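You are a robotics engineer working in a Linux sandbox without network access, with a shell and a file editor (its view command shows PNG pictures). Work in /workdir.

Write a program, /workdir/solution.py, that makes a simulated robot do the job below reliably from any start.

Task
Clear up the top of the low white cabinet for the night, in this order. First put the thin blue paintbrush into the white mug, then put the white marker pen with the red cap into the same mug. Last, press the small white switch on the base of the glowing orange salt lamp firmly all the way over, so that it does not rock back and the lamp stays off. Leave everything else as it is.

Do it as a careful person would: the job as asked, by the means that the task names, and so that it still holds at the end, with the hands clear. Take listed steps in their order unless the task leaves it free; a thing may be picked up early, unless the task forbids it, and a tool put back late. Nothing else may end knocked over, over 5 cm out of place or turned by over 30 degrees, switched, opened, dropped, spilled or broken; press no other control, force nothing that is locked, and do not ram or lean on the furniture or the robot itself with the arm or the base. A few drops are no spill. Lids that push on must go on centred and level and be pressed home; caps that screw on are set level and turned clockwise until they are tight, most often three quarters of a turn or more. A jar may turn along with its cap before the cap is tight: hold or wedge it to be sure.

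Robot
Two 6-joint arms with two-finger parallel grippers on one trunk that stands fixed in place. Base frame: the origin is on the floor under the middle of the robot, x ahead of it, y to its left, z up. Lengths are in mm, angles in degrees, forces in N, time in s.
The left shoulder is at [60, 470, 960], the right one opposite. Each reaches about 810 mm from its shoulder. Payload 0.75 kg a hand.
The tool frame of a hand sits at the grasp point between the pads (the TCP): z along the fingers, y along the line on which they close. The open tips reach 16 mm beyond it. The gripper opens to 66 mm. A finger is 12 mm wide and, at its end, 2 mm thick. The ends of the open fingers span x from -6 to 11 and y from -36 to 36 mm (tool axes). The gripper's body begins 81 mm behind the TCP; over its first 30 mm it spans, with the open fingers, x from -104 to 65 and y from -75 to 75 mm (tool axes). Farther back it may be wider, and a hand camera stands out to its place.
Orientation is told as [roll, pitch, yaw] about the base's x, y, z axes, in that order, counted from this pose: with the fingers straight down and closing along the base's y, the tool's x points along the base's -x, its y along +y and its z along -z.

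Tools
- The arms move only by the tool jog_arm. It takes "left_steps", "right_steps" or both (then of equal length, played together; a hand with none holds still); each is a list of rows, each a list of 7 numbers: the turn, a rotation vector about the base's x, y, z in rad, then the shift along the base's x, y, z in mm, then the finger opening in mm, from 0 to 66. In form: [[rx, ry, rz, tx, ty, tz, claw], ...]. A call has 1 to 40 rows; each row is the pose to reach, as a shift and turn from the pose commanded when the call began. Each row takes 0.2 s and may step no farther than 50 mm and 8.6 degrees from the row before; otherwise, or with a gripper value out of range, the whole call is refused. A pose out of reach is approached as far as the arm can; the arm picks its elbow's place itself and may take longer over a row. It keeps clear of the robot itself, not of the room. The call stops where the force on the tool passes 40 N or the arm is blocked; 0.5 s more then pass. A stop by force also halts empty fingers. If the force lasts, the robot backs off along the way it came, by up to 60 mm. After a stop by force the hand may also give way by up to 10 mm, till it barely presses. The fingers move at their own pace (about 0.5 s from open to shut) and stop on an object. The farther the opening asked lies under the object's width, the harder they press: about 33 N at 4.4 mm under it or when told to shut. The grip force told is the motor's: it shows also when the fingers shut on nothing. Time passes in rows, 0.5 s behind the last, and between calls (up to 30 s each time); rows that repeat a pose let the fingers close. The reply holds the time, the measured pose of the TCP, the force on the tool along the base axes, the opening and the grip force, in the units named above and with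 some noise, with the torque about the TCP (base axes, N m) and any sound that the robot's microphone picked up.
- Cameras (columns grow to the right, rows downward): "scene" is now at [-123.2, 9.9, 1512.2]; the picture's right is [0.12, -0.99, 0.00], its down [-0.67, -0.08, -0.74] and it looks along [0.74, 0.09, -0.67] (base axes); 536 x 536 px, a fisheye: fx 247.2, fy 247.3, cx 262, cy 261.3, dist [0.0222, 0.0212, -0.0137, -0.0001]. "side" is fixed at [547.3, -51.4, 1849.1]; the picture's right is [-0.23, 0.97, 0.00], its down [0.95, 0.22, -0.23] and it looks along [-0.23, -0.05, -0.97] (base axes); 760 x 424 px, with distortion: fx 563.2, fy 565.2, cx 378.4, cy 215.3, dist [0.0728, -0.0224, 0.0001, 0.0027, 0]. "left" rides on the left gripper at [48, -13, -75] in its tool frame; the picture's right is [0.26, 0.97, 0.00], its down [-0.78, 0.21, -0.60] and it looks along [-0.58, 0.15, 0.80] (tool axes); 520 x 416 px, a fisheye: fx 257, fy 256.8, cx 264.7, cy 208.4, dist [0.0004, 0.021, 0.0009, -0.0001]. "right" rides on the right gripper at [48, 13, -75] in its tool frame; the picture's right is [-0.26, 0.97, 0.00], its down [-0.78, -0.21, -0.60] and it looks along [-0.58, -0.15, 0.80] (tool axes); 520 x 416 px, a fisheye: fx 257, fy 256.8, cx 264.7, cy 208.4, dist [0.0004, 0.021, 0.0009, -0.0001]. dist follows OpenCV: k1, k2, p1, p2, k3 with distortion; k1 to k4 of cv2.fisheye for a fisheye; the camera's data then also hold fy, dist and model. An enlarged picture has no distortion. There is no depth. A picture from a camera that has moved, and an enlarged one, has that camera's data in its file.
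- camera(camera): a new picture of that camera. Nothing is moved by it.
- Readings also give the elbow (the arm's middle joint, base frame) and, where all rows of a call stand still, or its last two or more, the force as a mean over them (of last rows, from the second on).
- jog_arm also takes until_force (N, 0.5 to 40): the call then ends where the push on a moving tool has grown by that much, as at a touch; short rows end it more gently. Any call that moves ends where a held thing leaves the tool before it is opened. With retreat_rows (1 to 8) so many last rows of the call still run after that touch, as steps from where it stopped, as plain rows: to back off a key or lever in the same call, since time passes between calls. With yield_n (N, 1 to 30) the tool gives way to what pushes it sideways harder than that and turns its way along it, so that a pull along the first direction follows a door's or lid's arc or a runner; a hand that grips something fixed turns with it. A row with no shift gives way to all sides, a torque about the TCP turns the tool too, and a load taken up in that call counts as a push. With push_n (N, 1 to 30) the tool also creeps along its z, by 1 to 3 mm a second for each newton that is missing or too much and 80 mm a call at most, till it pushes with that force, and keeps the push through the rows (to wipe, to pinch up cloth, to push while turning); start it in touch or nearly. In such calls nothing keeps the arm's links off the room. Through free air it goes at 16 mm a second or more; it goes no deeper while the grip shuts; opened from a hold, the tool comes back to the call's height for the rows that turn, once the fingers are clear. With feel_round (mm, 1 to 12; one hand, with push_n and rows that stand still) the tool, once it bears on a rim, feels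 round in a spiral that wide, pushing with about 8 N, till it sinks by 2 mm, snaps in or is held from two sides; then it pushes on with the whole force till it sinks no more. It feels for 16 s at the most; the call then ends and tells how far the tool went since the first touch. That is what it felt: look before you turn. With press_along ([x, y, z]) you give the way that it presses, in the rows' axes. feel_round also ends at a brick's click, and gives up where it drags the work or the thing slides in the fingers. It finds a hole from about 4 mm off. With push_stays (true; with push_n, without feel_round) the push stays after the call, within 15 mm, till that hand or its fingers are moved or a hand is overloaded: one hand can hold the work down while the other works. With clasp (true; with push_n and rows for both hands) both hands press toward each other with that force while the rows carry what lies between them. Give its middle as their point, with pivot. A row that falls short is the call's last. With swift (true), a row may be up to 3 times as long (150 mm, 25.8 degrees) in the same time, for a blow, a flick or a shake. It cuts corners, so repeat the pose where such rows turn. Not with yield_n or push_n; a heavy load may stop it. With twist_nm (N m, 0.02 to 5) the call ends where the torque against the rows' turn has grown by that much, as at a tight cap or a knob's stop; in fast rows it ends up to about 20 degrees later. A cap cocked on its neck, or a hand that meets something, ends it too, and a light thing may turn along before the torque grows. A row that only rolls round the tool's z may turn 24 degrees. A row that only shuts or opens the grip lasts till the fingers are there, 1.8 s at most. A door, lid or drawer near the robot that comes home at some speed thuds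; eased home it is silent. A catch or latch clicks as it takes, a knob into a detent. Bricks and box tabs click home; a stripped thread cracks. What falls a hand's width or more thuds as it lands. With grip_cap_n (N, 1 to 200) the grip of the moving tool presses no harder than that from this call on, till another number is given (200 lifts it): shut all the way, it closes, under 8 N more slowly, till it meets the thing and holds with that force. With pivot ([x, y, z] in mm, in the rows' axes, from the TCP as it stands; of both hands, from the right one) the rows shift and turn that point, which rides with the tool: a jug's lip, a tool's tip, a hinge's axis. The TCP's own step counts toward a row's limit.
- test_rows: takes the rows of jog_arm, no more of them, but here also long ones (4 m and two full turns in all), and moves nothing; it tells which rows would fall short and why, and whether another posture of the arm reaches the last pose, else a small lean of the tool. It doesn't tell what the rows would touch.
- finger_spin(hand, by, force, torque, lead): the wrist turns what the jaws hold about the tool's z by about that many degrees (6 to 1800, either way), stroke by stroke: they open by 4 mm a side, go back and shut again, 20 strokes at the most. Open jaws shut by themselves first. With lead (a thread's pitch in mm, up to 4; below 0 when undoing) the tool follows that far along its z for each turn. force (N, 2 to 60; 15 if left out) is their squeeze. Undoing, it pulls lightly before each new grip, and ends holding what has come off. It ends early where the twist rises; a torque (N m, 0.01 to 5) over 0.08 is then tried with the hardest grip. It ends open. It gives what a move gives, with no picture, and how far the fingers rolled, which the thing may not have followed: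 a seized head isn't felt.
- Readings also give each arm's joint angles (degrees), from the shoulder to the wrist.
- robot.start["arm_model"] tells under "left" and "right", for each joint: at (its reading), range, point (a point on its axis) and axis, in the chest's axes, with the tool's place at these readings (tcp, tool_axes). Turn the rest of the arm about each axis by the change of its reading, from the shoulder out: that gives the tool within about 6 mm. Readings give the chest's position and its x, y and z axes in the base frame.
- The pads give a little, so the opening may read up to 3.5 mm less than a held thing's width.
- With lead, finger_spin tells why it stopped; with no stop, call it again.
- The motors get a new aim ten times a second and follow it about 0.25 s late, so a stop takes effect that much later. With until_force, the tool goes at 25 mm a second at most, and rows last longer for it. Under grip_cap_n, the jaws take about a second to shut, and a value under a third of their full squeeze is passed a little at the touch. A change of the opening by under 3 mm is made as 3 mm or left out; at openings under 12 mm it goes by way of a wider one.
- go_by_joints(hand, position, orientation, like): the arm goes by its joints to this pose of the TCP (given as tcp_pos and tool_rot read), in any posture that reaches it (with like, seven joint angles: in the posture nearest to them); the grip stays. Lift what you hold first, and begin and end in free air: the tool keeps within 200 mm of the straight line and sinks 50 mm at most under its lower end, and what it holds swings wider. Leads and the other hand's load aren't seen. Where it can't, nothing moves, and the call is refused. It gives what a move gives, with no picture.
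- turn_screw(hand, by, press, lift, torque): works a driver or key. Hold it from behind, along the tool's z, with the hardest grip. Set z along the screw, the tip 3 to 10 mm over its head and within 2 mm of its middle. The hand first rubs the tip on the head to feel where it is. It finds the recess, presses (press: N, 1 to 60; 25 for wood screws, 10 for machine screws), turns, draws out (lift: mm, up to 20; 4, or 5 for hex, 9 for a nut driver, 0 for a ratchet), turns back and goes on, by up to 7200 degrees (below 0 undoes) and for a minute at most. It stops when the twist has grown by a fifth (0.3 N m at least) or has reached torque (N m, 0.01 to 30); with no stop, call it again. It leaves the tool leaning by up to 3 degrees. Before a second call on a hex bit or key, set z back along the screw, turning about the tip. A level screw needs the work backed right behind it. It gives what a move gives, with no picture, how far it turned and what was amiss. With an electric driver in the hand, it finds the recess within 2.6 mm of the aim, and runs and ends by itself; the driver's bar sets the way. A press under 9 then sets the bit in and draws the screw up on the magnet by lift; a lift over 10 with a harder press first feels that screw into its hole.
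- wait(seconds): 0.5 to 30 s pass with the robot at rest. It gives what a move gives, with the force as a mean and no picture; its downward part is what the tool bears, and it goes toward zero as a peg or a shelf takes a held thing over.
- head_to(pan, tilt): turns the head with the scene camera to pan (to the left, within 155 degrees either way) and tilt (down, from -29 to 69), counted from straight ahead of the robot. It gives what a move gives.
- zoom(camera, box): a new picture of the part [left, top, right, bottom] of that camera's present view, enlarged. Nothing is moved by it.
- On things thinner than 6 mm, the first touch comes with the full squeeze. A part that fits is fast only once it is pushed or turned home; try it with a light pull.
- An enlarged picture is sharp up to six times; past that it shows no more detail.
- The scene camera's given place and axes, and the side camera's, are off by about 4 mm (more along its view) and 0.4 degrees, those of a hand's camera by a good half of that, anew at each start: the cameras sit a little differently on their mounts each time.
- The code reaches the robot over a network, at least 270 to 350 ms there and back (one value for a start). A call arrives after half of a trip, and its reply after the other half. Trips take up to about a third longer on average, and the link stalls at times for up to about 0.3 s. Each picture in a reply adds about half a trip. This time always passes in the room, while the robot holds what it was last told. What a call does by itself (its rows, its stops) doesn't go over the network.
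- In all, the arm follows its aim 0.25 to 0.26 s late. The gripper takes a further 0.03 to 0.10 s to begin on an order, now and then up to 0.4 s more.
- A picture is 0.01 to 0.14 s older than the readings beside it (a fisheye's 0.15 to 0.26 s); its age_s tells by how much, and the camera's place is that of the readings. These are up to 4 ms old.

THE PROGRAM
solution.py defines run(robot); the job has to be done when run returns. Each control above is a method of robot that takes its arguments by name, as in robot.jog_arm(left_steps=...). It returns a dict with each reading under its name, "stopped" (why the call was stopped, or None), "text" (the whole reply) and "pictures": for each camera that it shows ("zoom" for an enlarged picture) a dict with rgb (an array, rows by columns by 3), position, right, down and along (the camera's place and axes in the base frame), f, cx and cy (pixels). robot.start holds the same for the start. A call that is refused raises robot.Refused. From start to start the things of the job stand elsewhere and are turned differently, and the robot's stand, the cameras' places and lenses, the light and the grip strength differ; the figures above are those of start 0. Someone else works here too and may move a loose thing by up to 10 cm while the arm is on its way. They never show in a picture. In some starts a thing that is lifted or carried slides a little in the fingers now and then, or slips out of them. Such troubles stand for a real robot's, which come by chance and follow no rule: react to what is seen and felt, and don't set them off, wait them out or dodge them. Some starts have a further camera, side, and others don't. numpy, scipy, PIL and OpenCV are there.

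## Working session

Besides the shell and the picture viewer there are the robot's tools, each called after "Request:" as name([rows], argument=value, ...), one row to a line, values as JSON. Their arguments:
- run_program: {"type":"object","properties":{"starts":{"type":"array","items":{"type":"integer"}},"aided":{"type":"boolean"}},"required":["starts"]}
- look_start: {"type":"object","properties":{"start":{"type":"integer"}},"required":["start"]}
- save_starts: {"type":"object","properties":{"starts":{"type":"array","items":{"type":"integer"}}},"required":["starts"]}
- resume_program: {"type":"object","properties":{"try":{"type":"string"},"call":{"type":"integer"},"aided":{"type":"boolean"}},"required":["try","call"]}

Start 0 reads:
clock: 0.0
left_tcp_pos: [340.4, 98.2, 1020.9]
left_tool_rot: [0.5, 0.4, -0.1]
left_contact_force: [-1.0, -0.4, -0.1]
left_wrist_torque: [0.06, 0.03, 0.02]
left_gripper_width: 66.0
left_grip_force: 0.0
left_joint angles: [53.0, 22.1, 0.0, 67.0, 0.0, 91.6, 52.9]
left_elbow: [160.8, 336.0, 1215.9]
right_tcp_pos: [265.0, -117.8, 1094.3]
right_tool_rot: [-0.5, 0.2, 0.0]
right_contact_force: [-0.3, -0.1, -0.4]
right_wrist_torque: [0.04, 0.01, -0.01]
right_gripper_width: 66.0
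right_grip_force: 0.0
right_joint angles: [59.9, 10.6, 0.0, 69.8, -0.1, 100.1, 59.7]
right_elbow: [116.9, -372.0, 1244.0]
chest position: [0.3, -0.0, 960.1]
chest axes: [[1.0, 0.0, 0.0], [0.0, 1.0, 0.0], [0.0, 0.0, 1.0]]
head pan, tilt: [6.7, 42.2]
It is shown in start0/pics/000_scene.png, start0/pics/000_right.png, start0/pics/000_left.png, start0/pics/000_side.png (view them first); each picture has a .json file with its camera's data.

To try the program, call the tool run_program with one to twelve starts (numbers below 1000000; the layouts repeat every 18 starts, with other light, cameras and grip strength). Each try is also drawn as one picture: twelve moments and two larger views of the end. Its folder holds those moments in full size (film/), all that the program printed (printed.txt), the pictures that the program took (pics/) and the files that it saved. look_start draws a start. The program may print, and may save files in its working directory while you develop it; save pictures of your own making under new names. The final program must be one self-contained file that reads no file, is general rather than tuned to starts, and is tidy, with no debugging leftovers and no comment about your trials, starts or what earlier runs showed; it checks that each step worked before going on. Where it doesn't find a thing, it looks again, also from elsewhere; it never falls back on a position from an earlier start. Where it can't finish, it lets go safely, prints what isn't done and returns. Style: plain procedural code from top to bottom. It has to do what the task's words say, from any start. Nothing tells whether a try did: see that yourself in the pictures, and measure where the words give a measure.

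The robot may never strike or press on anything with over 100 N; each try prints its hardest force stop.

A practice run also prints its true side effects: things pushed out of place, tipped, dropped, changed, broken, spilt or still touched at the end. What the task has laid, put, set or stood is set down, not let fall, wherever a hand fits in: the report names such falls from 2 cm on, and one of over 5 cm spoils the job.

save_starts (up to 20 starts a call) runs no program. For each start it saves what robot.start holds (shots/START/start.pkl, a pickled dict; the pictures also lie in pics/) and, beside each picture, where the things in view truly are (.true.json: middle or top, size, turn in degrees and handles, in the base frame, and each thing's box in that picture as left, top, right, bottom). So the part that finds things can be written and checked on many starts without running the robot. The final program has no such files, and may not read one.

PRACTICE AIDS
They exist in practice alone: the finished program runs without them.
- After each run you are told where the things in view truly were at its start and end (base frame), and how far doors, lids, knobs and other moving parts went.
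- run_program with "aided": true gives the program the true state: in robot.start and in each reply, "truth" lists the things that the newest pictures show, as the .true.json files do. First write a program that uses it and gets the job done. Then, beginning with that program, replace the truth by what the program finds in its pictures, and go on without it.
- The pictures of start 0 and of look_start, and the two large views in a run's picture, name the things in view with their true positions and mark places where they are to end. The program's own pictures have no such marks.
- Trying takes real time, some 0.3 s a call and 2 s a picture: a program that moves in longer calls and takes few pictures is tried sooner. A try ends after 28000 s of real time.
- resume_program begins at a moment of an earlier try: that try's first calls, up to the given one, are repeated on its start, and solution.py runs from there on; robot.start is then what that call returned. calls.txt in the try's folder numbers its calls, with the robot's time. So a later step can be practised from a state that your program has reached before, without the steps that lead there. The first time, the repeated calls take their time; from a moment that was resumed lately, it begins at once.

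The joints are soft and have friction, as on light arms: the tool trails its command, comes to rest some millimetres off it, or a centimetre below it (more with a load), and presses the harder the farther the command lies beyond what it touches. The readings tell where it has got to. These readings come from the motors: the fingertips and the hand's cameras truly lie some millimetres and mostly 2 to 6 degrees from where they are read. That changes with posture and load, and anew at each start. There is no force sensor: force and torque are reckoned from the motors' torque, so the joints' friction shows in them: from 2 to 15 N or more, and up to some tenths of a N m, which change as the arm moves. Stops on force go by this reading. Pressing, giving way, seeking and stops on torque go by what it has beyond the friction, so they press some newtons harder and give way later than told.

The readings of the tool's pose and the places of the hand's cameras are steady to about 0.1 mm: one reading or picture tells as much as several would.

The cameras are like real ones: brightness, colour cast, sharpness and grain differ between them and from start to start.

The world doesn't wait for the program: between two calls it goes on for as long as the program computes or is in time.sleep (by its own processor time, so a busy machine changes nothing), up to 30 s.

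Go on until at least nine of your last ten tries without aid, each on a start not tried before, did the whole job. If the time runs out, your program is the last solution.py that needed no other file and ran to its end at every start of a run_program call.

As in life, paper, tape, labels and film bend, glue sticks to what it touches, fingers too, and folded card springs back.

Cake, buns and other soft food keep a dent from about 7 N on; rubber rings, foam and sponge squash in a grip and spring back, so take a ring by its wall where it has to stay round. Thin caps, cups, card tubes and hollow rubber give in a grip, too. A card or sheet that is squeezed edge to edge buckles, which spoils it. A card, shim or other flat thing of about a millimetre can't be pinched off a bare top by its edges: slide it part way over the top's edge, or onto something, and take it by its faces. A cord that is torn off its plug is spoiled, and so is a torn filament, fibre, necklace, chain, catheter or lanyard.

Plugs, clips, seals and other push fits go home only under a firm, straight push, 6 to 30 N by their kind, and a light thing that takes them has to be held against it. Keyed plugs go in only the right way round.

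```bash
cd /workdir; ls -laR . | head -50; cat start0/pics/*.json; nproc; free -g; python3 -c "import cv2, scipy, numpy; print(cv2.__version__, scipy.__version__, numpy.__version__)"; pip list 2>/dev/null
```

```text
.:
total 16
drwxr-xr-x  4 agent agent 4096 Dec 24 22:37 .
drwxr-xr-x 22 root  root  4096 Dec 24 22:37 ..
drwxr-xr-x  2 agent agent 4096 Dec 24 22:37 pics
drwxr-xr-x  3 agent agent 4096 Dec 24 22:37 start0

./pics:
total 8
drwxr-xr-x 2 agent agent 4096 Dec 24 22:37 .
drwxr-xr-x 4 agent agent 4096 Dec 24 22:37 ..

./start0:
total 12
drwxr-xr-x 3 agent agent 4096 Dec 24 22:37 .
drwxr-xr-x 4 agent agent 4096 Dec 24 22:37 ..
drwxr-xr-x 2 agent agent 4096 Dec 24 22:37 pics

./start0/pics:
total 1432
drwxr-xr-x 2 agent agent   4096 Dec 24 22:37 .
drwxr-xr-x 3 agent agent   4096 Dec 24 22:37 ..
-rw-r--r-- 1 agent agent    269 Jan  1  1970 000_left.json
-rw-r--r-- 1 agent agent 292240 Jan  1  1970 000_left.png
-rw-r--r-- 1 agent agent    274 Jan  1  1970 000_right.json
-rw-r--r-- 1 agent agent 262937 Jan  1  1970 000_right.png
-rw-r--r-- 1 agent agent    272 Jan  1  1970 000_scene.json
-rw-r--r-- 1 agent agent 404927 Jan  1  1970 000_scene.png
-rw-r--r-- 1 agent agent    273 Jan  1  1970 000_side.json
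-rw-r--r-- 1 agent agent 471762 Jan  1  1970 000_side.png
{"position": [293.1, 85.7, 1097.3], "right": [-0.2538, 0.9672, 0.0114], "down": [0.7804, 0.1978, 0.5931], "along": [0.5714, 0.1595, -0.805], "f": 257.0, "cx": 264.7, "cy": 208.4, "fy": 256.8, "dist": [0.0004, 0.021, 0.0009, -0.0001], "model": "fisheye", "age_s": 0.195}{"position": [218.3, -104.0, 1169.6], "right": [0.2562, 0.9667, -0.0084], "down": [0.7774, -0.2008, 0.5961], "along": [0.5744, -0.1592, -0.8029], "f": 257.0, "cx": 264.7, "cy": 208.4, "fy": 256.8, "dist": [0.0004, 0.021, 0.0009, -0.0001], "model": "fisheye", "age_s": 0.166}{"position": [-123.2, 9.9, 1512.2], "right": [0.1164, -0.9932, 0.0], "down": [-0.6678, -0.0783, -0.7403], "along": [0.7352, 0.0862, -0.6723], "f": 247.2, "cx": 262.0, "cy": 261.3, "fy": 247.3, "dist": [0.0222, 0.0212, -0.0137, -0.0001], "model": "fisheye", "age_s": 0.185}{"position": [547.3, -51.4, 1849.1], "right": [-0.229, 0.9734, 0.0], "down": [0.9464, 0.2227, -0.2341], "along": [-0.2278, -0.0536, -0.9722], "f": 563.2, "cx": 378.4, "cy": 215.3, "fy": 565.2, "dist": [0.0728, -0.0224, 0.0001, 0.0027, 0], "model": "radial", "age_s": 0.091}2
               total        used        free      shared  buff/cache   available
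Mem:               3           0           3           0           0           3
Swap:              0           0           0
4.12.0 1.16.1 2.3.5
```

View /workdir/start0/pics/000_scene.png

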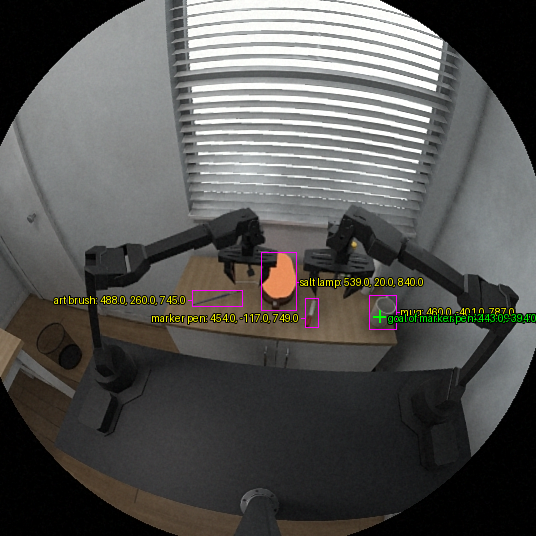

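View /workdir/start0/pics/000_right.png

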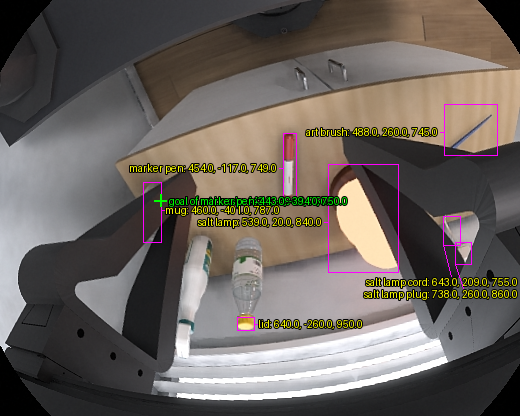

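View /workdir/start0/pics/000_left.png

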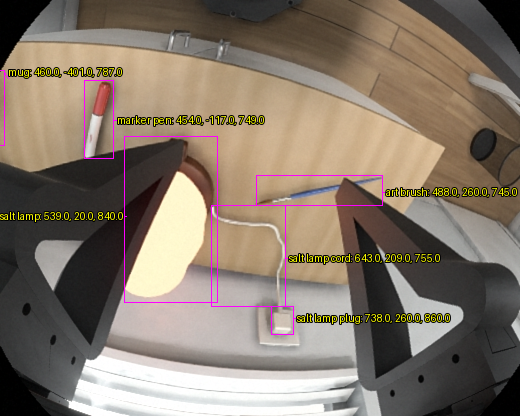

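View /workdir/start0/pics/000_side.png

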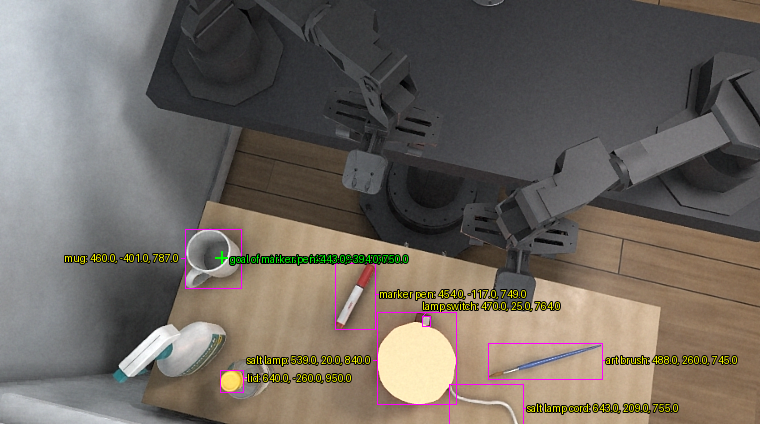

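Request:
save_starts(starts=[0,1,2,3,4,5,6,7,8,9,10,11,12,13,14,15,16,17])

```text
shots/0: start.pkl, pics/000_scene.true.json, pics/000_right.true.json, pics/000_left.true.json, pics/000_side.true.json
shots/1: start.pkl, pics/000_scene.true.json, pics/000_right.true.json, pics/000_left.true.json, pics/000_side.true.json
shots/2: start.pkl, pics/000_scene.true.json, pics/000_right.true.json, pics/000_left.true.json, pics/000_side.true.json
shots/3: start.pkl, pics/000_scene.true.json, pics/000_right.true.json, pics/000_left.true.json, pics/000_side.true.json
shots/4: start.pkl, pics/000_scene.true.json, pics/000_right.true.json, pics/000_left.true.json, pics/000_side.true.json
shots/5: start.pkl, pics/000_scene.true.json, pics/000_right.true.json, pics/000_left.true.json, pics/000_side.true.json
shots/6: start.pkl, pics/000_scene.true.json, pics/000_right.true.json, pics/000_left.true.json, pics/000_side.true.json
shots/7: start.pkl, pics/000_scene.true.json, pics/000_right.true.json, pics/000_left.true.json, pics/000_side.true.json
shots/8: start.pkl, pics/000_scene.true.json, pics/000_right.true.json, pics/000_left.true.json, pics/000_side.true.json
shots/9: start.pkl, pics/000_scene.true.json, pics/000_right.true.json, pics/000_left.true.json, pics/000_side.true.json
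shots/10: start.pkl, pics/000_scene.true.json, pics/000_right.true.json, pics/000_left.true.json, pics/000_side.true.json
shots/11: start.pkl, pics/000_scene.true.json, pics/000_right.true.json, pics/000_left.true.json, pics/000_side.true.json
shots/12: start.pkl, pics/000_scene.true.json, pics/000_right.true.json, pics/000_left.true.json, pics/000_side.true.json
shots/13: start.pkl, pics/000_scene.true.json, pics/000_right.true.json, pics/000_left.true.json, pics/000_side.true.json
shots/14: start.pkl, pics/000_scene.true.json, pics/000_right.true.json, pics/000_left.true.json, pics/000_side.true.json
shots/15: start.pkl, pics/000_scene.true.json, pics/000_right.true.json, pics/000_left.true.json, pics/000_side.true.json
shots/16: start.pkl, pics/000_scene.true.json, pics/000_right.true.json, pics/000_left.true.json, pics/000_side.true.json
shots/17: start.pkl, pics/000_scene.true.json, pics/000_right.true.json, pics/000_left.true.json, pics/000_side.true.json
```

```bash
cd /workdir; ls shots/0 shots/0/pics; for f in shots/0/pics/*.true.json; do echo $f; cat $f; echo; done; python3 -c "
import pickle
d=pickle.load(open('shots/0/start.pkl','rb'))
for k,v in d.items():
    if k=='pictures':
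        for n,p in v.items(): print(n,{a:(b if a!='rgb' else b.shape) for a,b in p.items()})
    else: print(k,repr(v))
"
```

```text
shots/0:
pics
start.pkl

shots/0/pics:
000_left.json
000_left.png
000_left.true.json
000_right.json
000_right.png
000_right.true.json
000_scene.json
000_scene.png
000_scene.true.json
000_side.json
000_side.png
000_side.true.json
shots/0/pics/000_left.true.json
{"time_s": 0.0, "things": [{"name": "art brush", "centre": [488.0, 260.0, 745.0], "size": [225.0, 9.0, 10.0], "yaw": -61.0, "tilt": 0, "foot_top_z": [740.0, 750.0], "box": [256, 175, 382, 205]}, {"name": "mug", "centre": [460.0, -401.0, 787.0], "size": [116.0, 78.0, 95.0], "yaw": -22.0, "tilt": 0, "foot_top_z": [740.0, 835.0], "handles": [[509.0, -421.0, 795.0]], "box": [-34, 70, 4, 145]}, {"name": "marker pen", "centre": [454.0, -117.0, 749.0], "size": [135.0, 20.0, 18.0], "yaw": 166.0, "tilt": 0, "foot_top_z": [740.0, 758.0], "box": [84, 80, 113, 158]}, {"name": "lamp switch", "centre": [470.0, 25.0, 764.0], "handles": [[470.0, 25.0, 765.0]], "moves": "slides", "axis": [0.0, 1.0, 0.0], "now": 5.0, "shut_open": [-5.0, 5.0]}, {"name": "salt lamp", "centre": [539.0, 20.0, 840.0], "size": [140.0, 163.0, 200.0], "yaw": 90.0, "tilt": 0, "foot_top_z": [740.0, 940.0], "box": [124, 136, 217, 302]}, {"name": "salt lamp cord", "centre": [643.0, 209.0, 755.0], "corners": [[560.0, 91.0, 750.0], [560.0, 91.0, 750.0], [728.0, 261.0, 780.0], [727.0, 261.0, 765.0]], "top_z": 830.0, "box": [211, 205, 285, 306]}, {"name": "lid", "centre": [640.0, -260.0, 950.0], "size": [32.0, 32.0, 13.0], "yaw": 90.0, "tilt": 0, "foot_top_z": [943.0, 956.0]}, {"name": "salt lamp plug", "centre": [738.0, 260.0, 860.0], "size": [36.0, 40.0, 43.0], "yaw": -90.0, "tilt": 90, "foot_top_z": [840.0, 880.0], "box": [271, 306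, 293, 334]}]}
shots/0/pics/000_right.true.json
{"time_s": 0.0, "things": [{"name": "art brush", "centre": [488.0, 260.0, 745.0], "size": [225.0, 9.0, 10.0], "yaw": -61.0, "tilt": 0, "foot_top_z": [740.0, 750.0], "box": [444, 104, 497, 155]}, {"name": "mug", "centre": [460.0, -401.0, 787.0], "size": [116.0, 78.0, 95.0], "yaw": -22.0, "tilt": 0, "foot_top_z": [740.0, 835.0], "handles": [[509.0, -421.0, 795.0]], "box": [143, 182, 161, 242]}, {"name": "marker pen", "centre": [454.0, -117.0, 749.0], "size": [135.0, 20.0, 18.0], "yaw": 166.0, "tilt": 0, "foot_top_z": [740.0, 758.0], "box": [283, 133, 296, 200]}, {"name": "lamp switch", "centre": [470.0, 25.0, 764.0], "handles": [[470.0, 25.0, 765.0]], "moves": "slides", "axis": [0.0, 1.0, 0.0], "now": 5.0, "shut_open": [-5.0, 5.0]}, {"name": "salt lamp", "centre": [539.0, 20.0, 840.0], "size": [140.0, 163.0, 200.0], "yaw": 90.0, "tilt": 0, "foot_top_z": [740.0, 940.0], "box": [328, 164, 398, 272]}, {"name": "salt lamp cord", "centre": [643.0, 209.0, 755.0], "corners": [[560.0, 91.0, 750.0], [560.0, 91.0, 750.0], [728.0, 261.0, 780.0], [727.0, 261.0, 765.0]], "top_z": 830.0, "box": [443, 216, 460, 245]}, {"name": "lid", "centre": [640.0, -260.0, 950.0], "size": [32.0, 32.0, 13.0], "yaw": 90.0, "tilt": 0, "foot_top_z": [943.0, 956.0], "box": [237, 317, 254, 330]}, {"name": "salt lamp plug", "centre": [738.0, 260.0, 860.0], "size": [36.0, 40.0, 43.0], "yaw": -90.0, "tilt": 90, "foot_top_z": [840.0, 880.0], "box": [455, 242, 471, 264]}]}
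shots/0/pics/000_scene.true.json
{"time_s": 0.0, "things": [{"name": "art brush", "centre": [488.0, 260.0, 745.0], "size": [225.0, 9.0, 10.0], "yaw": -61.0, "tilt": 0, "foot_top_z": [740.0, 750.0], "box": [192, 290, 242, 306]}, {"name": "mug", "centre": [460.0, -401.0, 787.0], "size": [116.0, 78.0, 95.0], "yaw": -22.0, "tilt": 0, "foot_top_z": [740.0, 835.0], "handles": [[509.0, -421.0, 795.0]], "box": [369, 295, 396, 329]}, {"name": "marker pen", "centre": [454.0, -117.0, 749.0], "size": [135.0, 20.0, 18.0], "yaw": 166.0, "tilt": 0, "foot_top_z": [740.0, 758.0], "box": [305, 298, 318, 327]}, {"name": "lamp switch", "centre": [470.0, 25.0, 764.0], "handles": [[470.0, 25.0, 765.0]], "moves": "slides", "axis": [0.0, 1.0, 0.0], "now": 5.0, "shut_open": [-5.0, 5.0]}, {"name": "salt lamp", "centre": [539.0, 20.0, 840.0], "size": [140.0, 163.0, 200.0], "yaw": 90.0, "tilt": 0, "foot_top_z": [740.0, 940.0], "box": [261, 252, 296, 310]}, {"name": "salt lamp cord", "centre": [643.0, 209.0, 755.0], "corners": [[560.0, 91.0, 750.0], [560.0, 91.0, 750.0], [728.0, 261.0, 780.0], [727.0, 261.0, 765.0]], "top_z": 830.0}, {"name": "lid", "centre": [640.0, -260.0, 950.0], "size": [32.0, 32.0, 13.0], "yaw": 90.0, "tilt": 0, "foot_top_z": [943.0, 956.0]}, {"name": "salt lamp plug", "centre": [738.0, 260.0, 860.0], "size": [36.0, 40.0, 43.0], "yaw": -90.0, "tilt": 90, "foot_top_z": [840.0, 880.0]}]}
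shots/0/pics/000_side.true.json
{"time_s": 0.0, "things": [{"name": "art brush", "centre": [488.0, 260.0, 745.0], "size": [225.0, 9.0, 10.0], "yaw": -61.0, "tilt": 0, "foot_top_z": [740.0, 750.0], "box": [488, 343, 602, 379]}, {"name": "mug", "centre": [460.0, -401.0, 787.0], "size": [116.0, 78.0, 95.0], "yaw": -22.0, "tilt": 0, "foot_top_z": [740.0, 835.0], "handles": [[509.0, -421.0, 795.0]], "box": [185, 229, 241, 288]}, {"name": "marker pen", "centre": [454.0, -117.0, 749.0], "size": [135.0, 20.0, 18.0], "yaw": 166.0, "tilt": 0, "foot_top_z": [740.0, 758.0], "box": [335, 263, 375, 329]}, {"name": "lamp switch", "centre": [470.0, 25.0, 764.0], "handles": [[470.0, 25.0, 765.0]], "moves": "slides", "axis": [0.0, 1.0, 0.0], "now": 5.0, "shut_open": [-5.0, 5.0], "box": [422, 316, 430, 326]}, {"name": "salt lamp", "centre": [539.0, 20.0, 840.0], "size": [140.0, 163.0, 200.0], "yaw": 90.0, "tilt": 0, "foot_top_z": [740.0, 940.0], "box": [377, 312, 456, 404]}, {"name": "salt lamp cord", "centre": [643.0, 209.0, 755.0], "corners": [[560.0, 91.0, 750.0], [560.0, 91.0, 750.0], [728.0, 261.0, 780.0], [727.0, 261.0, 765.0]], "top_z": 830.0, "box": [449, 384, 523, 433]}, {"name": "lid", "centre": [640.0, -260.0, 950.0], "size": [32.0, 32.0, 13.0], "yaw": 90.0, "tilt": 0, "foot_top_z": [943.0, 956.0], "box": [220, 370, 243, 392]}, {"name": "salt lamp plug", "centre": [738.0, 260.0, 860.0], "size": [36.0, 40.0, 43.0], "yaw": -90.0, "tilt": 90, "foot_top_z": [840.0, 880.0]}]}
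stopped None
text 'clock: 0.0\nleft_tcp_pos: [340.4, 98.2, 1020.9]\nleft_tool_rot: [0.5, 0.4, -0.1]\nleft_contact_force: [-1.0, -0.4, -0.1]\nleft_wrist_torque: [0.06, 0.03, 0.02]\nleft_gripper_width: 66.0\nleft_grip_force: 0.0\nleft_joint angles: [53.0, 22.1, 0.0, 67.0, 0.0, 91.6, 52.9]\nleft_elbow: [160.8, 336.0, 1215.9]\nright_tcp_pos: [265.0, -117.8, 1094.3]\nright_tool_rot: [-0.5, 0.2, 0.0]\nright_contact_force: [-0.3, -0.1, -0.4]\nright_wrist_torque: [0.04, 0.01, -0.01]\nright_gripper_width: 66.0\nright_grip_force: 0.0\nright_joint angles: [59.9, 10.6, 0.0, 69.8, -0.1, 100.1, 59.7]\nright_elbow: [116.9, -372.0, 1244.0]\nchest position: [0.3, -0.0, 960.1]\nchest axes: [[1.0, 0.0, 0.0], [0.0, 1.0, 0.0], [0.0, 0.0, 1.0]]\nhead pan, tilt: [6.7, 42.2]'
clock 0.0
left_tcp_pos [340.4, 98.2, 1020.9]
left_tool_rot [0.5, 0.4, -0.1]
left_contact_force [-1.0, -0.4, -0.1]
left_wrist_torque [0.06, 0.03, 0.02]
left_gripper_width 66.0
left_grip_force 0.0
left_joint angles [53.0, 22.1, 0.0, 67.0, 0.0, 91.6, 52.9]
left_elbow [160.8, 336.0, 1215.9]
right_tcp_pos [265.0, -117.8, 1094.3]
right_tool_rot [-0.5, 0.2, 0.0]
right_contact_force [-0.3, -0.1, -0.4]
right_wrist_torque [0.04, 0.01, -0.01]
right_gripper_width 66.0
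right_grip_force 0.0
right_joint angles [59.9, 10.6, 0.0, 69.8, -0.1, 100.1, 59.7]
right_elbow [116.9, -372.0, 1244.0]
chest position [0.3, -0.0, 960.1]
chest axes [[1.0, 0.0, 0.0], [0.0, 1.0, 0.0], [0.0, 0.0, 1.0]]
head pan, tilt [6.7, 42.2]
scene {'position': array([-123.2,    9.9, 1512.2]), 'right': array([ 0.1164, -0.9932,  0.    ]), 'down': array([-0.6678, -0.0783, -0.7403]), 'along': array([ 0.7352,  0.0862, -0.6723]), 'f': 247.2, 'cx': 262.0, 'cy': 261.3, 'fy': 247.3, 'dist': array([ 0.0222,  0.0212, -0.0137, -0.0001]), 'model': 'fisheye', 'age_s': 0.185, 'rgb': (536, 536, 3)}
right {'position': array([ 218.3, -104. , 1169.6]), 'right': array([ 0.2562,  0.9667, -0.0084]), 'down': array([ 0.7774, -0.2008,  0.5961]), 'along': array([ 0.5744, -0.1592, -0.8029]), 'f': 257.0, 'cx': 264.7, 'cy': 208.4, 'fy': 256.8, 'dist': array([ 0.0004,  0.021 ,  0.0009, -0.0001]), 'model': 'fisheye', 'age_s': 0.166, 'rgb': (416, 520, 3)}
left {'position': array([ 293.1,   85.7, 1097.3]), 'right': array([-0.2538,  0.9672,  0.0114]), 'down': array([0.7804, 0.1978, 0.5931]), 'along': array([ 0.5714,  0.1595, -0.805 ]), 'f': 257.0, 'cx': 264.7, 'cy': 208.4, 'fy': 256.8, 'dist': array([ 0.0004,  0.021 ,  0.0009, -0.0001]), 'model': 'fisheye', 'age_s': 0.195, 'rgb': (416, 520, 3)}
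side {'position': array([ 547.3,  -51.4, 1849.1]), 'right': array([-0.229 ,  0.9734,  0.    ]), 'down': array([ 0.9464,  0.2227, -0.2341]), 'along': array([-0.2278, -0.0536, -0.9722]), 'f': 563.2, 'cx': 378.4, 'cy': 215.3, 'fy': 565.2, 'dist': array([ 0.0728, -0.0224,  0.0001,  0.0027,  0.    ]), 'model': 'radial', 'age_s': 0.091, 'rgb': (424, 760, 3)}
arm_model {'left': {'at': [52.96, 22.08, 0.0, 67.0, 0.04, 91.63, 52.85], 'range': [[-175.0, 175.0], [-104.0, 70.0], [0.0, 0.0], [2.0, 178.0], [-175.0, 175.0], [-105.0, 126.0], [-175.0, 175.0]], 'point': [[60.0, 470.0, -48.0], [60.0, 470.0, 0.0], [60.0, 470.0, 0.0], [161.2, 335.9, 255.6], [281.6, 176.3, 258.8], [341.8, 96.5, 260.4], [341.0, 97.5, 155.7]], 'axis': [[0.0, 0.0, -1.0], [0.7983, 0.6023, 0.0], [0.0, 0.0, 0.0], [0.7983, 0.6023, 0.0], [-0.6022, 0.7981, -0.016], [0.7983, 0.6023, -0.0007], [0.0081, -0.0096, 0.9999]], 'slides': [False, False, False, False, False, False, False], 'tcp': [340.3, 98.4, 60.7], 'tool_axes': [[-1.0, 0.0011, 0.0073], [0.0012, 1.0, 0.0096], [-0.0073, 0.0096, -0.9999]]}, 'right': {'at': [59.85, 10.62, 0.0, 69.78, -0.07, 100.12, 59.75], 'range': [[-175.0, 175.0], [-104.0, 70.0], [0.0, 0.0], [2.0, 178.0], [-175.0, 175.0], [-105.0, 126.0], [-175.0, 175.0]], 'point': [[60.0, -470.0, -48.1], [60.0, -470.0, 0.0], [60.0, -470.0, 0.0], [117.2, -371.6, 283.9], [216.2, -201.1, 317.3], [265.7, -115.8, 333.9], [265.4, -116.7, 229.2]], 'axis': [[0.0, 0.0, 1.0], [-0.8647, 0.5023, 0.0], [0.0, 0.0, 0.0], [-0.8647, 0.5023, 0.0], [0.4952, 0.8526, 0.1668], [-0.8646, 0.5024, -0.0011], [-0.0035, -0.0083, -1.0]], 'slides': [False, False, False, False, False, False, False], 'tcp': [265.1, -117.5, 134.2], 'tool_axes': [[-1.0, -0.0008, 0.0028], [-0.0009, 1.0, -0.0083], [-0.0027, -0.0083, -1.0]]}}
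```

```bash
cd /workdir; python3 -c "
import pickle,json,glob
for s in range(18):
    d=pickle.load(open(f'shots/{s}/start.pkl','rb'))
    th={}
    for f in glob.glob(f'shots/{s}/pics/*.true.json'):
        for t in json.load(open(f))['things']: th[t['name']]=t
    print('---',s,d['left_tcp_pos'],d['left_tool_rot'],d['right_tcp_pos'],d['right_tool_rot'],d['chest position'],d['head pan, tilt'], d['pictures']['scene']['position'], d['pictures']['side']['position'])
    for n,t in th.items():
        if n in('salt lamp cord','salt lamp plug'): continue
        print('   ',n,t.get('centre'),t.get('size'),t.get('yaw'),t.get('axis',''),t.get('now',''),t.get('shut_open',''),t.get('handles',''))
"
```

```text
--- 0 [340.4, 98.2, 1020.9] [0.5, 0.4, -0.1] [265.0, -117.8, 1094.3] [-0.5, 0.2, 0.0] [0.3, -0.0, 960.1] [6.7, 42.2] [-123.2    9.9 1512.2] [ 547.3  -51.4 1849.1]
    art brush [488.0, 260.0, 745.0] [225.0, 9.0, 10.0] -61.0    
    mug [460.0, -401.0, 787.0] [116.0, 78.0, 95.0] -22.0    [[509.0, -421.0, 795.0]]
    marker pen [454.0, -117.0, 749.0] [135.0, 20.0, 18.0] 166.0    
    lamp switch [470.0, 25.0, 764.0] None None [0.0, 1.0, 0.0] 5.0 [-5.0, 5.0] [[470.0, 25.0, 765.0]]
    salt lamp [539.0, 20.0, 840.0] [140.0, 163.0, 200.0] 90.0    
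    lid [640.0, -260.0, 950.0] [32.0, 32.0, 13.0] 90.0    
--- 1 [324.8, 141.7, 1020.7] [0.4, 0.4, 0.0] [336.1, -110.3, 1020.2] [-0.7, 0.5, 0.1] [-0.0, -0.2, 959.9] [-15.7, 51.4] [-133.5  -20.7 1499.2] [ 631.2  106.2 1809.2]
    art brush [468.0, 324.0, 745.0] [225.0, 9.0, 10.0] -105.0    
    mug [593.0, -187.0, 787.0] [116.0, 78.0, 95.0] 147.0    [[548.0, -159.0, 795.0]]
    marker pen [524.0, -43.0, 749.0] [135.0, 20.0, 18.0] 99.0    
    lamp switch [570.0, 25.0, 764.0] None None [0.0, 1.0, 0.0] 5.0 [-5.0, 5.0] [[570.0, 25.0, 765.0]]
    salt lamp [639.0, 20.0, 840.0] [140.0, 163.0, 200.0] 90.0    
    lid [740.0, -260.0, 950.0] [32.0, 32.0, 13.0] 90.0    
--- 2 [330.5, 712.1, 1009.5] [-1.4, 1.6, 0.0] [365.8, -202.8, 1021.4] [-0.5, 0.5, 0.1] [0.1, -0.2, 959.9] [21.0, 25.5] [-120.1   33.4 1538.3] [ 106.3  335.2 1875.8]
    art brush [611.0, 215.0, 745.0] [225.0, 9.0, 10.0] 83.0    
    mug [597.0, -214.0, 787.0] [116.0, 78.0, 95.0] 74.0    [[611.0, -162.0, 795.0]]
    marker pen [514.0, -98.0, 749.0] [135.0, 20.0, 18.0] -10.0    
    lamp switch [570.0, 25.0, 764.0] None None [0.0, 1.0, 0.0] 5.0 [-5.0, 5.0] [[570.0, 25.0, 765.0]]
    lid [740.0, -260.0, 950.0] [32.0, 32.0, 13.0] 90.0    
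    salt lamp [639.0, 20.0, 840.0] [140.0, 163.0, 200.0] 90.0    
    water bottle [740.0, -260.0, 846.0] [64.0, 64.0, 213.0] 90.0    
    spray bottle [720.0, -380.0, 875.0] [111.0, 58.0, 270.0] 150.0    
    spray bottle trigger [752.0, -398.0, 965.0] None None [0.5, 0.87, 0.0] -0.0 [0.0, 20.0] [[758.0, -402.0, 960.0]]
--- 3 [353.1, 25.6, 1018.8] [0.7, 0.5, -0.1] [387.8, -332.5, 1105.7] [-0.3, 0.5, 0.0] [-0.0, -0.1, 959.9] [-20.6, 68.8] [-154.3  -19.8 1479. ] [ -77.7  -71.5 1741.4]
    art brush [324.0, 152.0, 745.0] [225.0, 9.0, 10.0] 97.0    
    mug [344.0, -378.0, 787.0] [116.0, 78.0, 95.0] -156.0    [[295.0, -400.0, 795.0]]
    marker pen [381.0, -214.0, 749.0] [135.0, 20.0, 18.0] 17.0    
    lamp switch [420.0, -25.0, 764.0] None None [0.0, 1.0, 0.0] 5.0 [-5.0, 5.0] [[420.0, -25.0, 765.0]]
    salt lamp [489.0, -30.0, 840.0] [140.0, 163.0, 200.0] 90.0    
    lid [590.0, -310.0, 950.0] [32.0, 32.0, 13.0] 90.0    
    spray bottle [570.0, -430.0, 875.0] [111.0, 58.0, 270.0] 150.0    
    water bottle [590.0, -310.0, 846.0] [64.0, 64.0, 213.0] 90.0    
--- 4 [324.2, 143.5, 1021.1] [0.6, 0.4, 0.0] [322.7, -145.7, 1048.6] [-0.5, 0.4, 0.0] [-0.2, -0.1, 960.1] [-21.0, 55.8] [-139.8  -25.8 1493.7] [ 574.8   96.7 1785. ]
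    art brush [484.0, 288.0, 745.0] [225.0, 9.0, 10.0] 14.0    
    mug [434.0, -326.0, 787.0] [116.0, 78.0, 95.0] -20.0    [[484.0, -345.0, 795.0]]
    marker pen [475.0, -98.0, 749.0] [135.0, 20.0, 18.0] 176.0    
    lamp switch [520.0, 25.0, 764.0] None None [0.0, 1.0, 0.0] 5.0 [-5.0, 5.0] [[520.0, 25.0, 765.0]]
    salt lamp [589.0, 20.0, 840.0] [140.0, 163.0, 200.0] 90.0    
    lid [690.0, -260.0, 950.0] [32.0, 32.0, 13.0] 90.0    
    water bottle [690.0, -260.0, 846.0] [64.0, 64.0, 213.0] 90.0    
--- 5 [339.6, 100.9, 1020.8] [0.5, 0.4, 0.0] [345.5, -235.6, 1049.1] [-0.5, 0.5, 0.2] [0.2, -0.0, 959.9] [-20.6, 40.3] [-126.7  -30.2 1515.1] [ 392.8 -123.9 1887.5]
    art brush [513.0, 300.0, 745.0] [225.0, 9.0, 10.0] -93.0    
    mug [552.0, -398.0, 787.0] [116.0, 78.0, 95.0] 129.0    [[518.0, -356.0, 795.0]]
    marker pen [522.0, -222.0, 749.0] [135.0, 20.0, 18.0] 108.0    
    lamp switch [570.0, 25.0, 764.0] None None [0.0, 1.0, 0.0] 5.0 [-5.0, 5.0] [[570.0, 25.0, 765.0]]
    salt lamp [638.0, 20.0, 840.0] [140.0, 163.0, 200.0] 90.0    
    lid [740.0, -260.0, 950.0] [32.0, 32.0, 13.0] 90.0    
--- 6 [282.8, 64.5, 1086.4] [0.6, 0.4, 0.0] [297.1, -193.7, 1136.0] [-0.3, 0.4, 0.1] [0.1, 0.1, 960.2] [-21.2, 67.6] [-153.   -21.1 1480.2] [ -61.3   33.4 1818.1]
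    art brush [396.0, 272.0, 745.0] [225.0, 9.0, 10.0] 71.0    
    mug [341.0, -430.0, 787.0] [116.0, 78.0, 95.0] -159.0    [[291.0, -450.0, 795.0]]
    marker pen [396.0, -188.0, 749.0] [135.0, 20.0, 18.0] -145.0    
    lamp switch [420.0, -25.0, 764.0] None None [0.0, 1.0, 0.0] 5.0 [-5.0, 5.0] [[420.0, -25.0, 765.0]]
    salt lamp [489.0, -30.0, 840.0] [140.0, 163.0, 200.0] 90.0    
    lid [590.0, -310.0, 950.0] [32.0, 32.0, 13.0] 90.0    
    water bottle [590.0, -310.0, 846.0] [64.0, 64.0, 213.0] 90.0    
--- 7 [344.5, 79.6, 1020.8] [0.5, 0.5, -0.1] [312.9, -165.5, 1062.9] [-0.6, 0.4, 0.1] [0.0, -0.1, 959.7] [1.0, 67.3] [-1.4870e+02  1.0000e+00  1.4805e+03] [ 476.9  -54.9 1869.6]
    art brush [417.0, 309.0, 745.0] [225.0, 9.0, 10.0] -119.0    
    mug [434.0, -384.0, 787.0] [116.0, 78.0, 95.0] -70.0    [[453.0, -434.0, 795.0]]
    marker pen [428.0, -182.0, 749.0] [135.0, 20.0, 18.0] -47.0    
    lamp switch [470.0, 25.0, 764.0] None None [0.0, 1.0, 0.0] 5.0 [-5.0, 5.0] [[470.0, 25.0, 765.0]]
    salt lamp [539.0, 20.0, 840.0] [140.0, 163.0, 200.0] 90.0    
    lid [640.0, -260.0, 950.0] [32.0, 32.0, 13.0] 90.0    
    water bottle [640.0, -260.0, 846.0] [64.0, 64.0, 213.0] 90.0    
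    spray bottle trigger [652.0, -398.0, 965.0] None None [0.5, 0.87, 0.0] -0.0 [0.0, 20.0] [[658.0, -402.0, 960.0]]
    spray bottle [620.0, -380.0, 875.0] [111.0, 58.0, 270.0] 150.0    
--- 8 [327.7, 718.5, 1076.8] [-1.4, 1.6, -0.1] [333.3, -120.1, 1020.4] [-0.6, 0.4, 0.1] [0.1, 0.0, 960.0] [-1.1, 28.9] [-115.1   -1.8 1532.7] [ 501.7  419.7 1903.5]
    art brush [545.0, 277.0, 745.0] [225.0, 9.0, 10.0] -48.0    
    mug [609.0, -141.0, 787.0] [116.0, 78.0, 95.0] 142.0    [[566.0, -108.0, 795.0]]
    marker pen [476.0, -165.0, 749.0] [135.0, 20.0, 18.0] 75.0    
    lamp switch [570.0, 25.0, 764.0] None None [0.0, 1.0, 0.0] 5.0 [-5.0, 5.0] [[570.0, 25.0, 765.0]]
    salt lamp [639.0, 20.0, 840.0] [140.0, 163.0, 200.0] 90.0    
    lid [740.0, -260.0, 950.0] [32.0, 32.0, 13.0] 90.0    
--- 9 [318.2, 156.0, 1047.4] [0.5, 0.4, -0.1] [274.9, -91.5, 1088.0] [-0.7, 0.4, 0.1] [-0.1, -0.1, 960.1] [22.7, 57.5] [-142.3   27.1 1491.5] [ 526.3   62.3 1840.6]
    art brush [272.0, 185.0, 745.0] [225.0, 9.0, 10.0] -28.0    
    mug [732.0, -167.0, 787.0] [116.0, 78.0, 95.0] 106.0    [[717.0, -115.0, 795.0]]
    marker pen [561.0, -1.0, 749.0] [135.0, 20.0, 18.0] 39.0    
    lamp switch [456.0, 138.0, 764.0] None None [-0.71, 0.71, 0.0] 5.0 [-5.0, 5.0] [[456.0, 138.0, 765.0]]
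    salt lamp [508.0, 183.0, 840.0] [140.0, 163.0, 200.0] 135.0    
--- 10 [327.2, 137.0, 1021.3] [0.5, 0.3, 0.0] [320.9, -150.0, 1020.5] [-0.6, 0.5, 0.1] [-0.0, 0.1, 959.9] [5.6, 61.5] [-139.9    6.6 1483.3] [ 468.1  287.8 2115.4]
    art brush [372.0, 278.0, 745.0] [225.0, 9.0, 10.0] 145.0    
    mug [450.0, -219.0, 787.0] [116.0, 78.0, 95.0] 37.0    [[493.0, -187.0, 795.0]]
    marker pen [340.0, -141.0, 749.0] [135.0, 20.0, 18.0] 91.0    
    lamp switch [420.0, -25.0, 764.0] None None [0.0, 1.0, 0.0] 5.0 [-5.0, 5.0] [[420.0, -25.0, 765.0]]
    salt lamp [489.0, -30.0, 840.0] [140.0, 163.0, 200.0] 90.0    
    lid [590.0, -310.0, 950.0] [32.0, 32.0, 13.0] 90.0    
    water bottle [590.0, -310.0, 846.0] [64.0, 64.0, 213.0] 90.0    
    spray bottle trigger [602.0, -448.0, 965.0] None None [0.5, 0.87, 0.0] -0.0 [0.0, 20.0] [[608.0, -452.0, 960.0]]
    spray bottle [570.0, -430.0, 875.0] [111.0, 58.0, 270.0] 150.0    
--- 11 [322.4, 148.4, 1021.7] [0.4, 0.3, 0.1] [324.4, -142.1, 1048.9] [-0.5, 0.4, 0.1] [0.0, -0.1, 959.9] [-0.5, 66.3] [-1.4740e+02 -6.0000e-01  1.4815e+03] [ 467.8  160.4 1839.1]
    art brush [517.0, 309.0, 745.0] [225.0, 9.0, 10.0] 146.0    
    mug [513.0, -391.0, 787.0] [116.0, 78.0, 95.0] 171.0    [[461.0, -382.0, 795.0]]
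    marker pen [484.0, -130.0, 749.0] [135.0, 20.0, 18.0] -106.0    
    lamp switch [570.0, 25.0, 764.0] None None [0.0, 1.0, 0.0] 5.0 [-5.0, 5.0] [[570.0, 25.0, 765.0]]
    salt lamp [638.0, 20.0, 840.0] [140.0, 163.0, 200.0] 90.0    
    lid [740.0, -260.0, 950.0] [32.0, 32.0, 13.0] 90.0    
--- 12 [348.8, 62.0, 1019.3] [0.8, 0.5, -0.1] [344.3, -237.1, 1071.1] [-0.3, 0.4, 0.1] [0.2, 0.1, 960.0] [17.1, 53.8] [-136.2   21.7 1496.1] [  30.  -228.3 1703.9]
    art brush [383.0, 161.0, 745.0] [225.0, 9.0, 10.0] 155.0    
    mug [384.0, -314.0, 787.0] [116.0, 78.0, 95.0] -70.0    [[403.0, -364.0, 795.0]]
    marker pen [404.0, -161.0, 749.0] [135.0, 20.0, 18.0] -11.0    
    lamp switch [420.0, -25.0, 764.0] None None [0.0, 1.0, 0.0] 5.0 [-5.0, 5.0] [[420.0, -25.0, 765.0]]
    salt lamp [489.0, -30.0, 840.0] [140.0, 163.0, 200.0] 90.0    
    lid [590.0, -310.0, 950.0] [32.0, 32.0, 13.0] 90.0    
    water bottle [590.0, -310.0, 846.0] [64.0, 64.0, 213.0] 90.0    
    spray bottle [570.0, -430.0, 875.0] [111.0, 58.0, 270.0] 150.0    
--- 13 [289.9, -0.2, 1018.7] [0.8, 0.4, -0.1] [295.3, -339.1, 1148.6] [-0.2, 0.4, 0.1] [0.0, 0.1, 960.1] [-34.7, 36.0] [-134.3  -50.5 1521.6] [ 580.1 -172.6 1802.4]
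    art brush [486.0, -13.0, 745.0] [225.0, 9.0, 10.0] -133.0    
    mug [521.0, -590.0, 787.0] [116.0, 78.0, 95.0] 1.0    [[574.0, -589.0, 795.0]]
    marker pen [542.0, -466.0, 749.0] [135.0, 20.0, 18.0] 50.0    
    lamp switch [520.0, -225.0, 764.0] None None [0.0, 1.0, 0.0] 5.0 [-5.0, 5.0] [[520.0, -225.0, 765.0]]
    salt lamp [589.0, -230.0, 840.0] [140.0, 163.0, 200.0] 90.0    
--- 14 [277.8, 81.9, 1093.0] [0.7, 0.4, 0.0] [272.8, -98.6, 1071.2] [-0.5, 0.3, 0.0] [0.0, 0.1, 960.0] [7.4, 44.5] [-125.    10.5 1508.9] [ 397.1   77.1 1805.7]
    art brush [430.0, 298.0, 745.0] [225.0, 9.0, 10.0] 14.0    
    mug [464.0, -328.0, 787.0] [116.0, 78.0, 95.0] 0.0    [[518.0, -327.0, 795.0]]
    marker pen [453.0, -121.0, 749.0] [135.0, 20.0, 18.0] -173.0    
    lamp switch [470.0, 25.0, 764.0] None None [0.0, 1.0, 0.0] 5.0 [-5.0, 5.0] [[470.0, 25.0, 765.0]]
    salt lamp [538.0, 20.0, 840.0] [140.0, 163.0, 200.0] 90.0    
    lid [640.0, -260.0, 950.0] [32.0, 32.0, 13.0] 90.0    
--- 15 [274.7, 92.1, 1087.1] [0.6, 0.4, -0.1] [381.9, -292.0, 1064.5] [-0.3, 0.5, 0.1] [-0.0, -0.0, 959.9] [-32.2, 64.5] [-154.6  -33.1 1483.5] [ 234.3  -15.4 1766.8]
    art brush [450.0, 109.0, 745.0] [225.0, 9.0, 10.0] -82.0    
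    mug [574.0, -247.0, 787.0] [116.0, 78.0, 95.0] 138.0    [[534.0, -211.0, 795.0]]
    marker pen [408.0, -165.0, 749.0] [135.0, 20.0, 18.0] 86.0    
    lamp switch [520.0, -25.0, 764.0] None None [0.0, 1.0, 0.0] 5.0 [-5.0, 5.0] [[520.0, -25.0, 765.0]]
    lid [690.0, -310.0, 950.0] [32.0, 32.0, 13.0] 90.0    
    water bottle [690.0, -310.0, 846.0] [64.0, 64.0, 213.0] 90.0    
    spray bottle [670.0, -430.0, 875.0] [111.0, 58.0, 270.0] 150.0    
    salt lamp [589.0, -30.0, 840.0] [140.0, 163.0, 200.0] 90.0    
--- 16 [281.6, 70.7, 1062.2] [0.6, 0.3, -0.1] [291.6, -201.1, 1121.3] [-0.4, 0.3, 0.1] [-0.1, -0.0, 959.9] [-6.0, 64.5] [-145.5   -6.5 1483.4] [ 638.1 -195.3 1836.9]
    art brush [541.0, 268.0, 745.0] [225.0, 9.0, 10.0] -82.0    
    mug [494.0, -386.0, 787.0] [116.0, 78.0, 95.0] 85.0    [[499.0, -333.0, 795.0]]
    marker pen [579.0, -163.0, 749.0] [135.0, 20.0, 18.0] -179.0    
    lamp switch [570.0, -25.0, 764.0] None None [0.0, 1.0, 0.0] 5.0 [-5.0, 5.0] [[570.0, -25.0, 765.0]]
    salt lamp [639.0, -30.0, 840.0] [140.0, 163.0, 200.0] 90.0    
--- 17 [341.6, 94.1, 1041.4] [0.8, 0.5, -0.1] [334.4, -251.4, 1084.5] [-0.2, 0.4, 0.2] [-0.0, 0.1, 959.9] [-20.3, 43.8] [-129.   -28.9 1509.8] [ 571.7    2.5 1734.5]
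    art brush [420.0, 53.0, 745.0] [225.0, 9.0, 10.0] 96.0    
    mug [457.0, -366.0, 787.0] [116.0, 78.0, 95.0] 51.0    [[491.0, -324.0, 795.0]]
    marker pen [521.0, -176.0, 749.0] [135.0, 20.0, 18.0] -12.0    
    lamp switch [470.0, 25.0, 764.0] None None [0.0, 1.0, 0.0] 5.0 [-5.0, 5.0] [[470.0, 25.0, 765.0]]
    salt lamp [538.0, 20.0, 840.0] [140.0, 163.0, 200.0] 90.0    
    lid [640.0, -260.0, 950.0] [32.0, 32.0, 13.0] 90.0    
    spray bottle trigger [652.0, -398.0, 965.0] None None [0.5, 0.87, 0.0] -0.0 [0.0, 20.0] [[658.0, -401.0, 960.0]]
    spray bottle [620.0, -380.0, 875.0] [111.0, 58.0, 270.0] 150.0    
    water bottle [640.0, -260.0, 846.0] [64.0, 64.0, 213.0] 90.0    
```

```bash
cd /workdir; mkdir -p v; python3 -c "
import cv2,numpy as np
ims=[cv2.imread(f'shots/{s}/pics/000_side.png') for s in range(18)]
print([i.shape for i in ims])
ims=[cv2.resize(i,(608,340)) for i in ims]
for k in range(2):
    cv2.imwrite(f'v/side{k}.png',np.vstack([np.hstack(ims[k*9+r*3:k*9+r*3+3]) for r in range(3)]))
ims=[cv2.imread(f'shots/{s}/pics/000_scene.png') for s in range(18)]
print([i.shape for i in ims])
ims=[cv2.resize(i,(536,536))[120:420] for i in ims]
for k in range(2):
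    cv2.imwrite(f'v/scene{k}.png',np.vstack([np.hstack(ims[k*9+r*3:k*9+r*3+3]) for r in range(3)]))
"
```

```text
[(424, 760, 3), (424, 760, 3), (424, 760, 3), (424, 760, 3), (424, 760, 3), (424, 760, 3), (424, 760, 3), (424, 760, 3), (424, 760, 3), (424, 760, 3), (424, 760, 3), (424, 760, 3), (424, 760, 3), (424, 760, 3), (424, 760, 3), (424, 760, 3), (424, 760, 3), (424, 760, 3)]
[(536, 536, 3), (536, 536, 3), (536, 536, 3), (536, 536, 3), (536, 536, 3), (536, 536, 3), (536, 536, 3), (536, 536, 3), (536, 536, 3), (536, 536, 3), (536, 536, 3), (536, 536, 3), (536, 536, 3), (536, 536, 3), (536, 536, 3), (536, 536, 3), (536, 536, 3), (536, 536, 3)]
```

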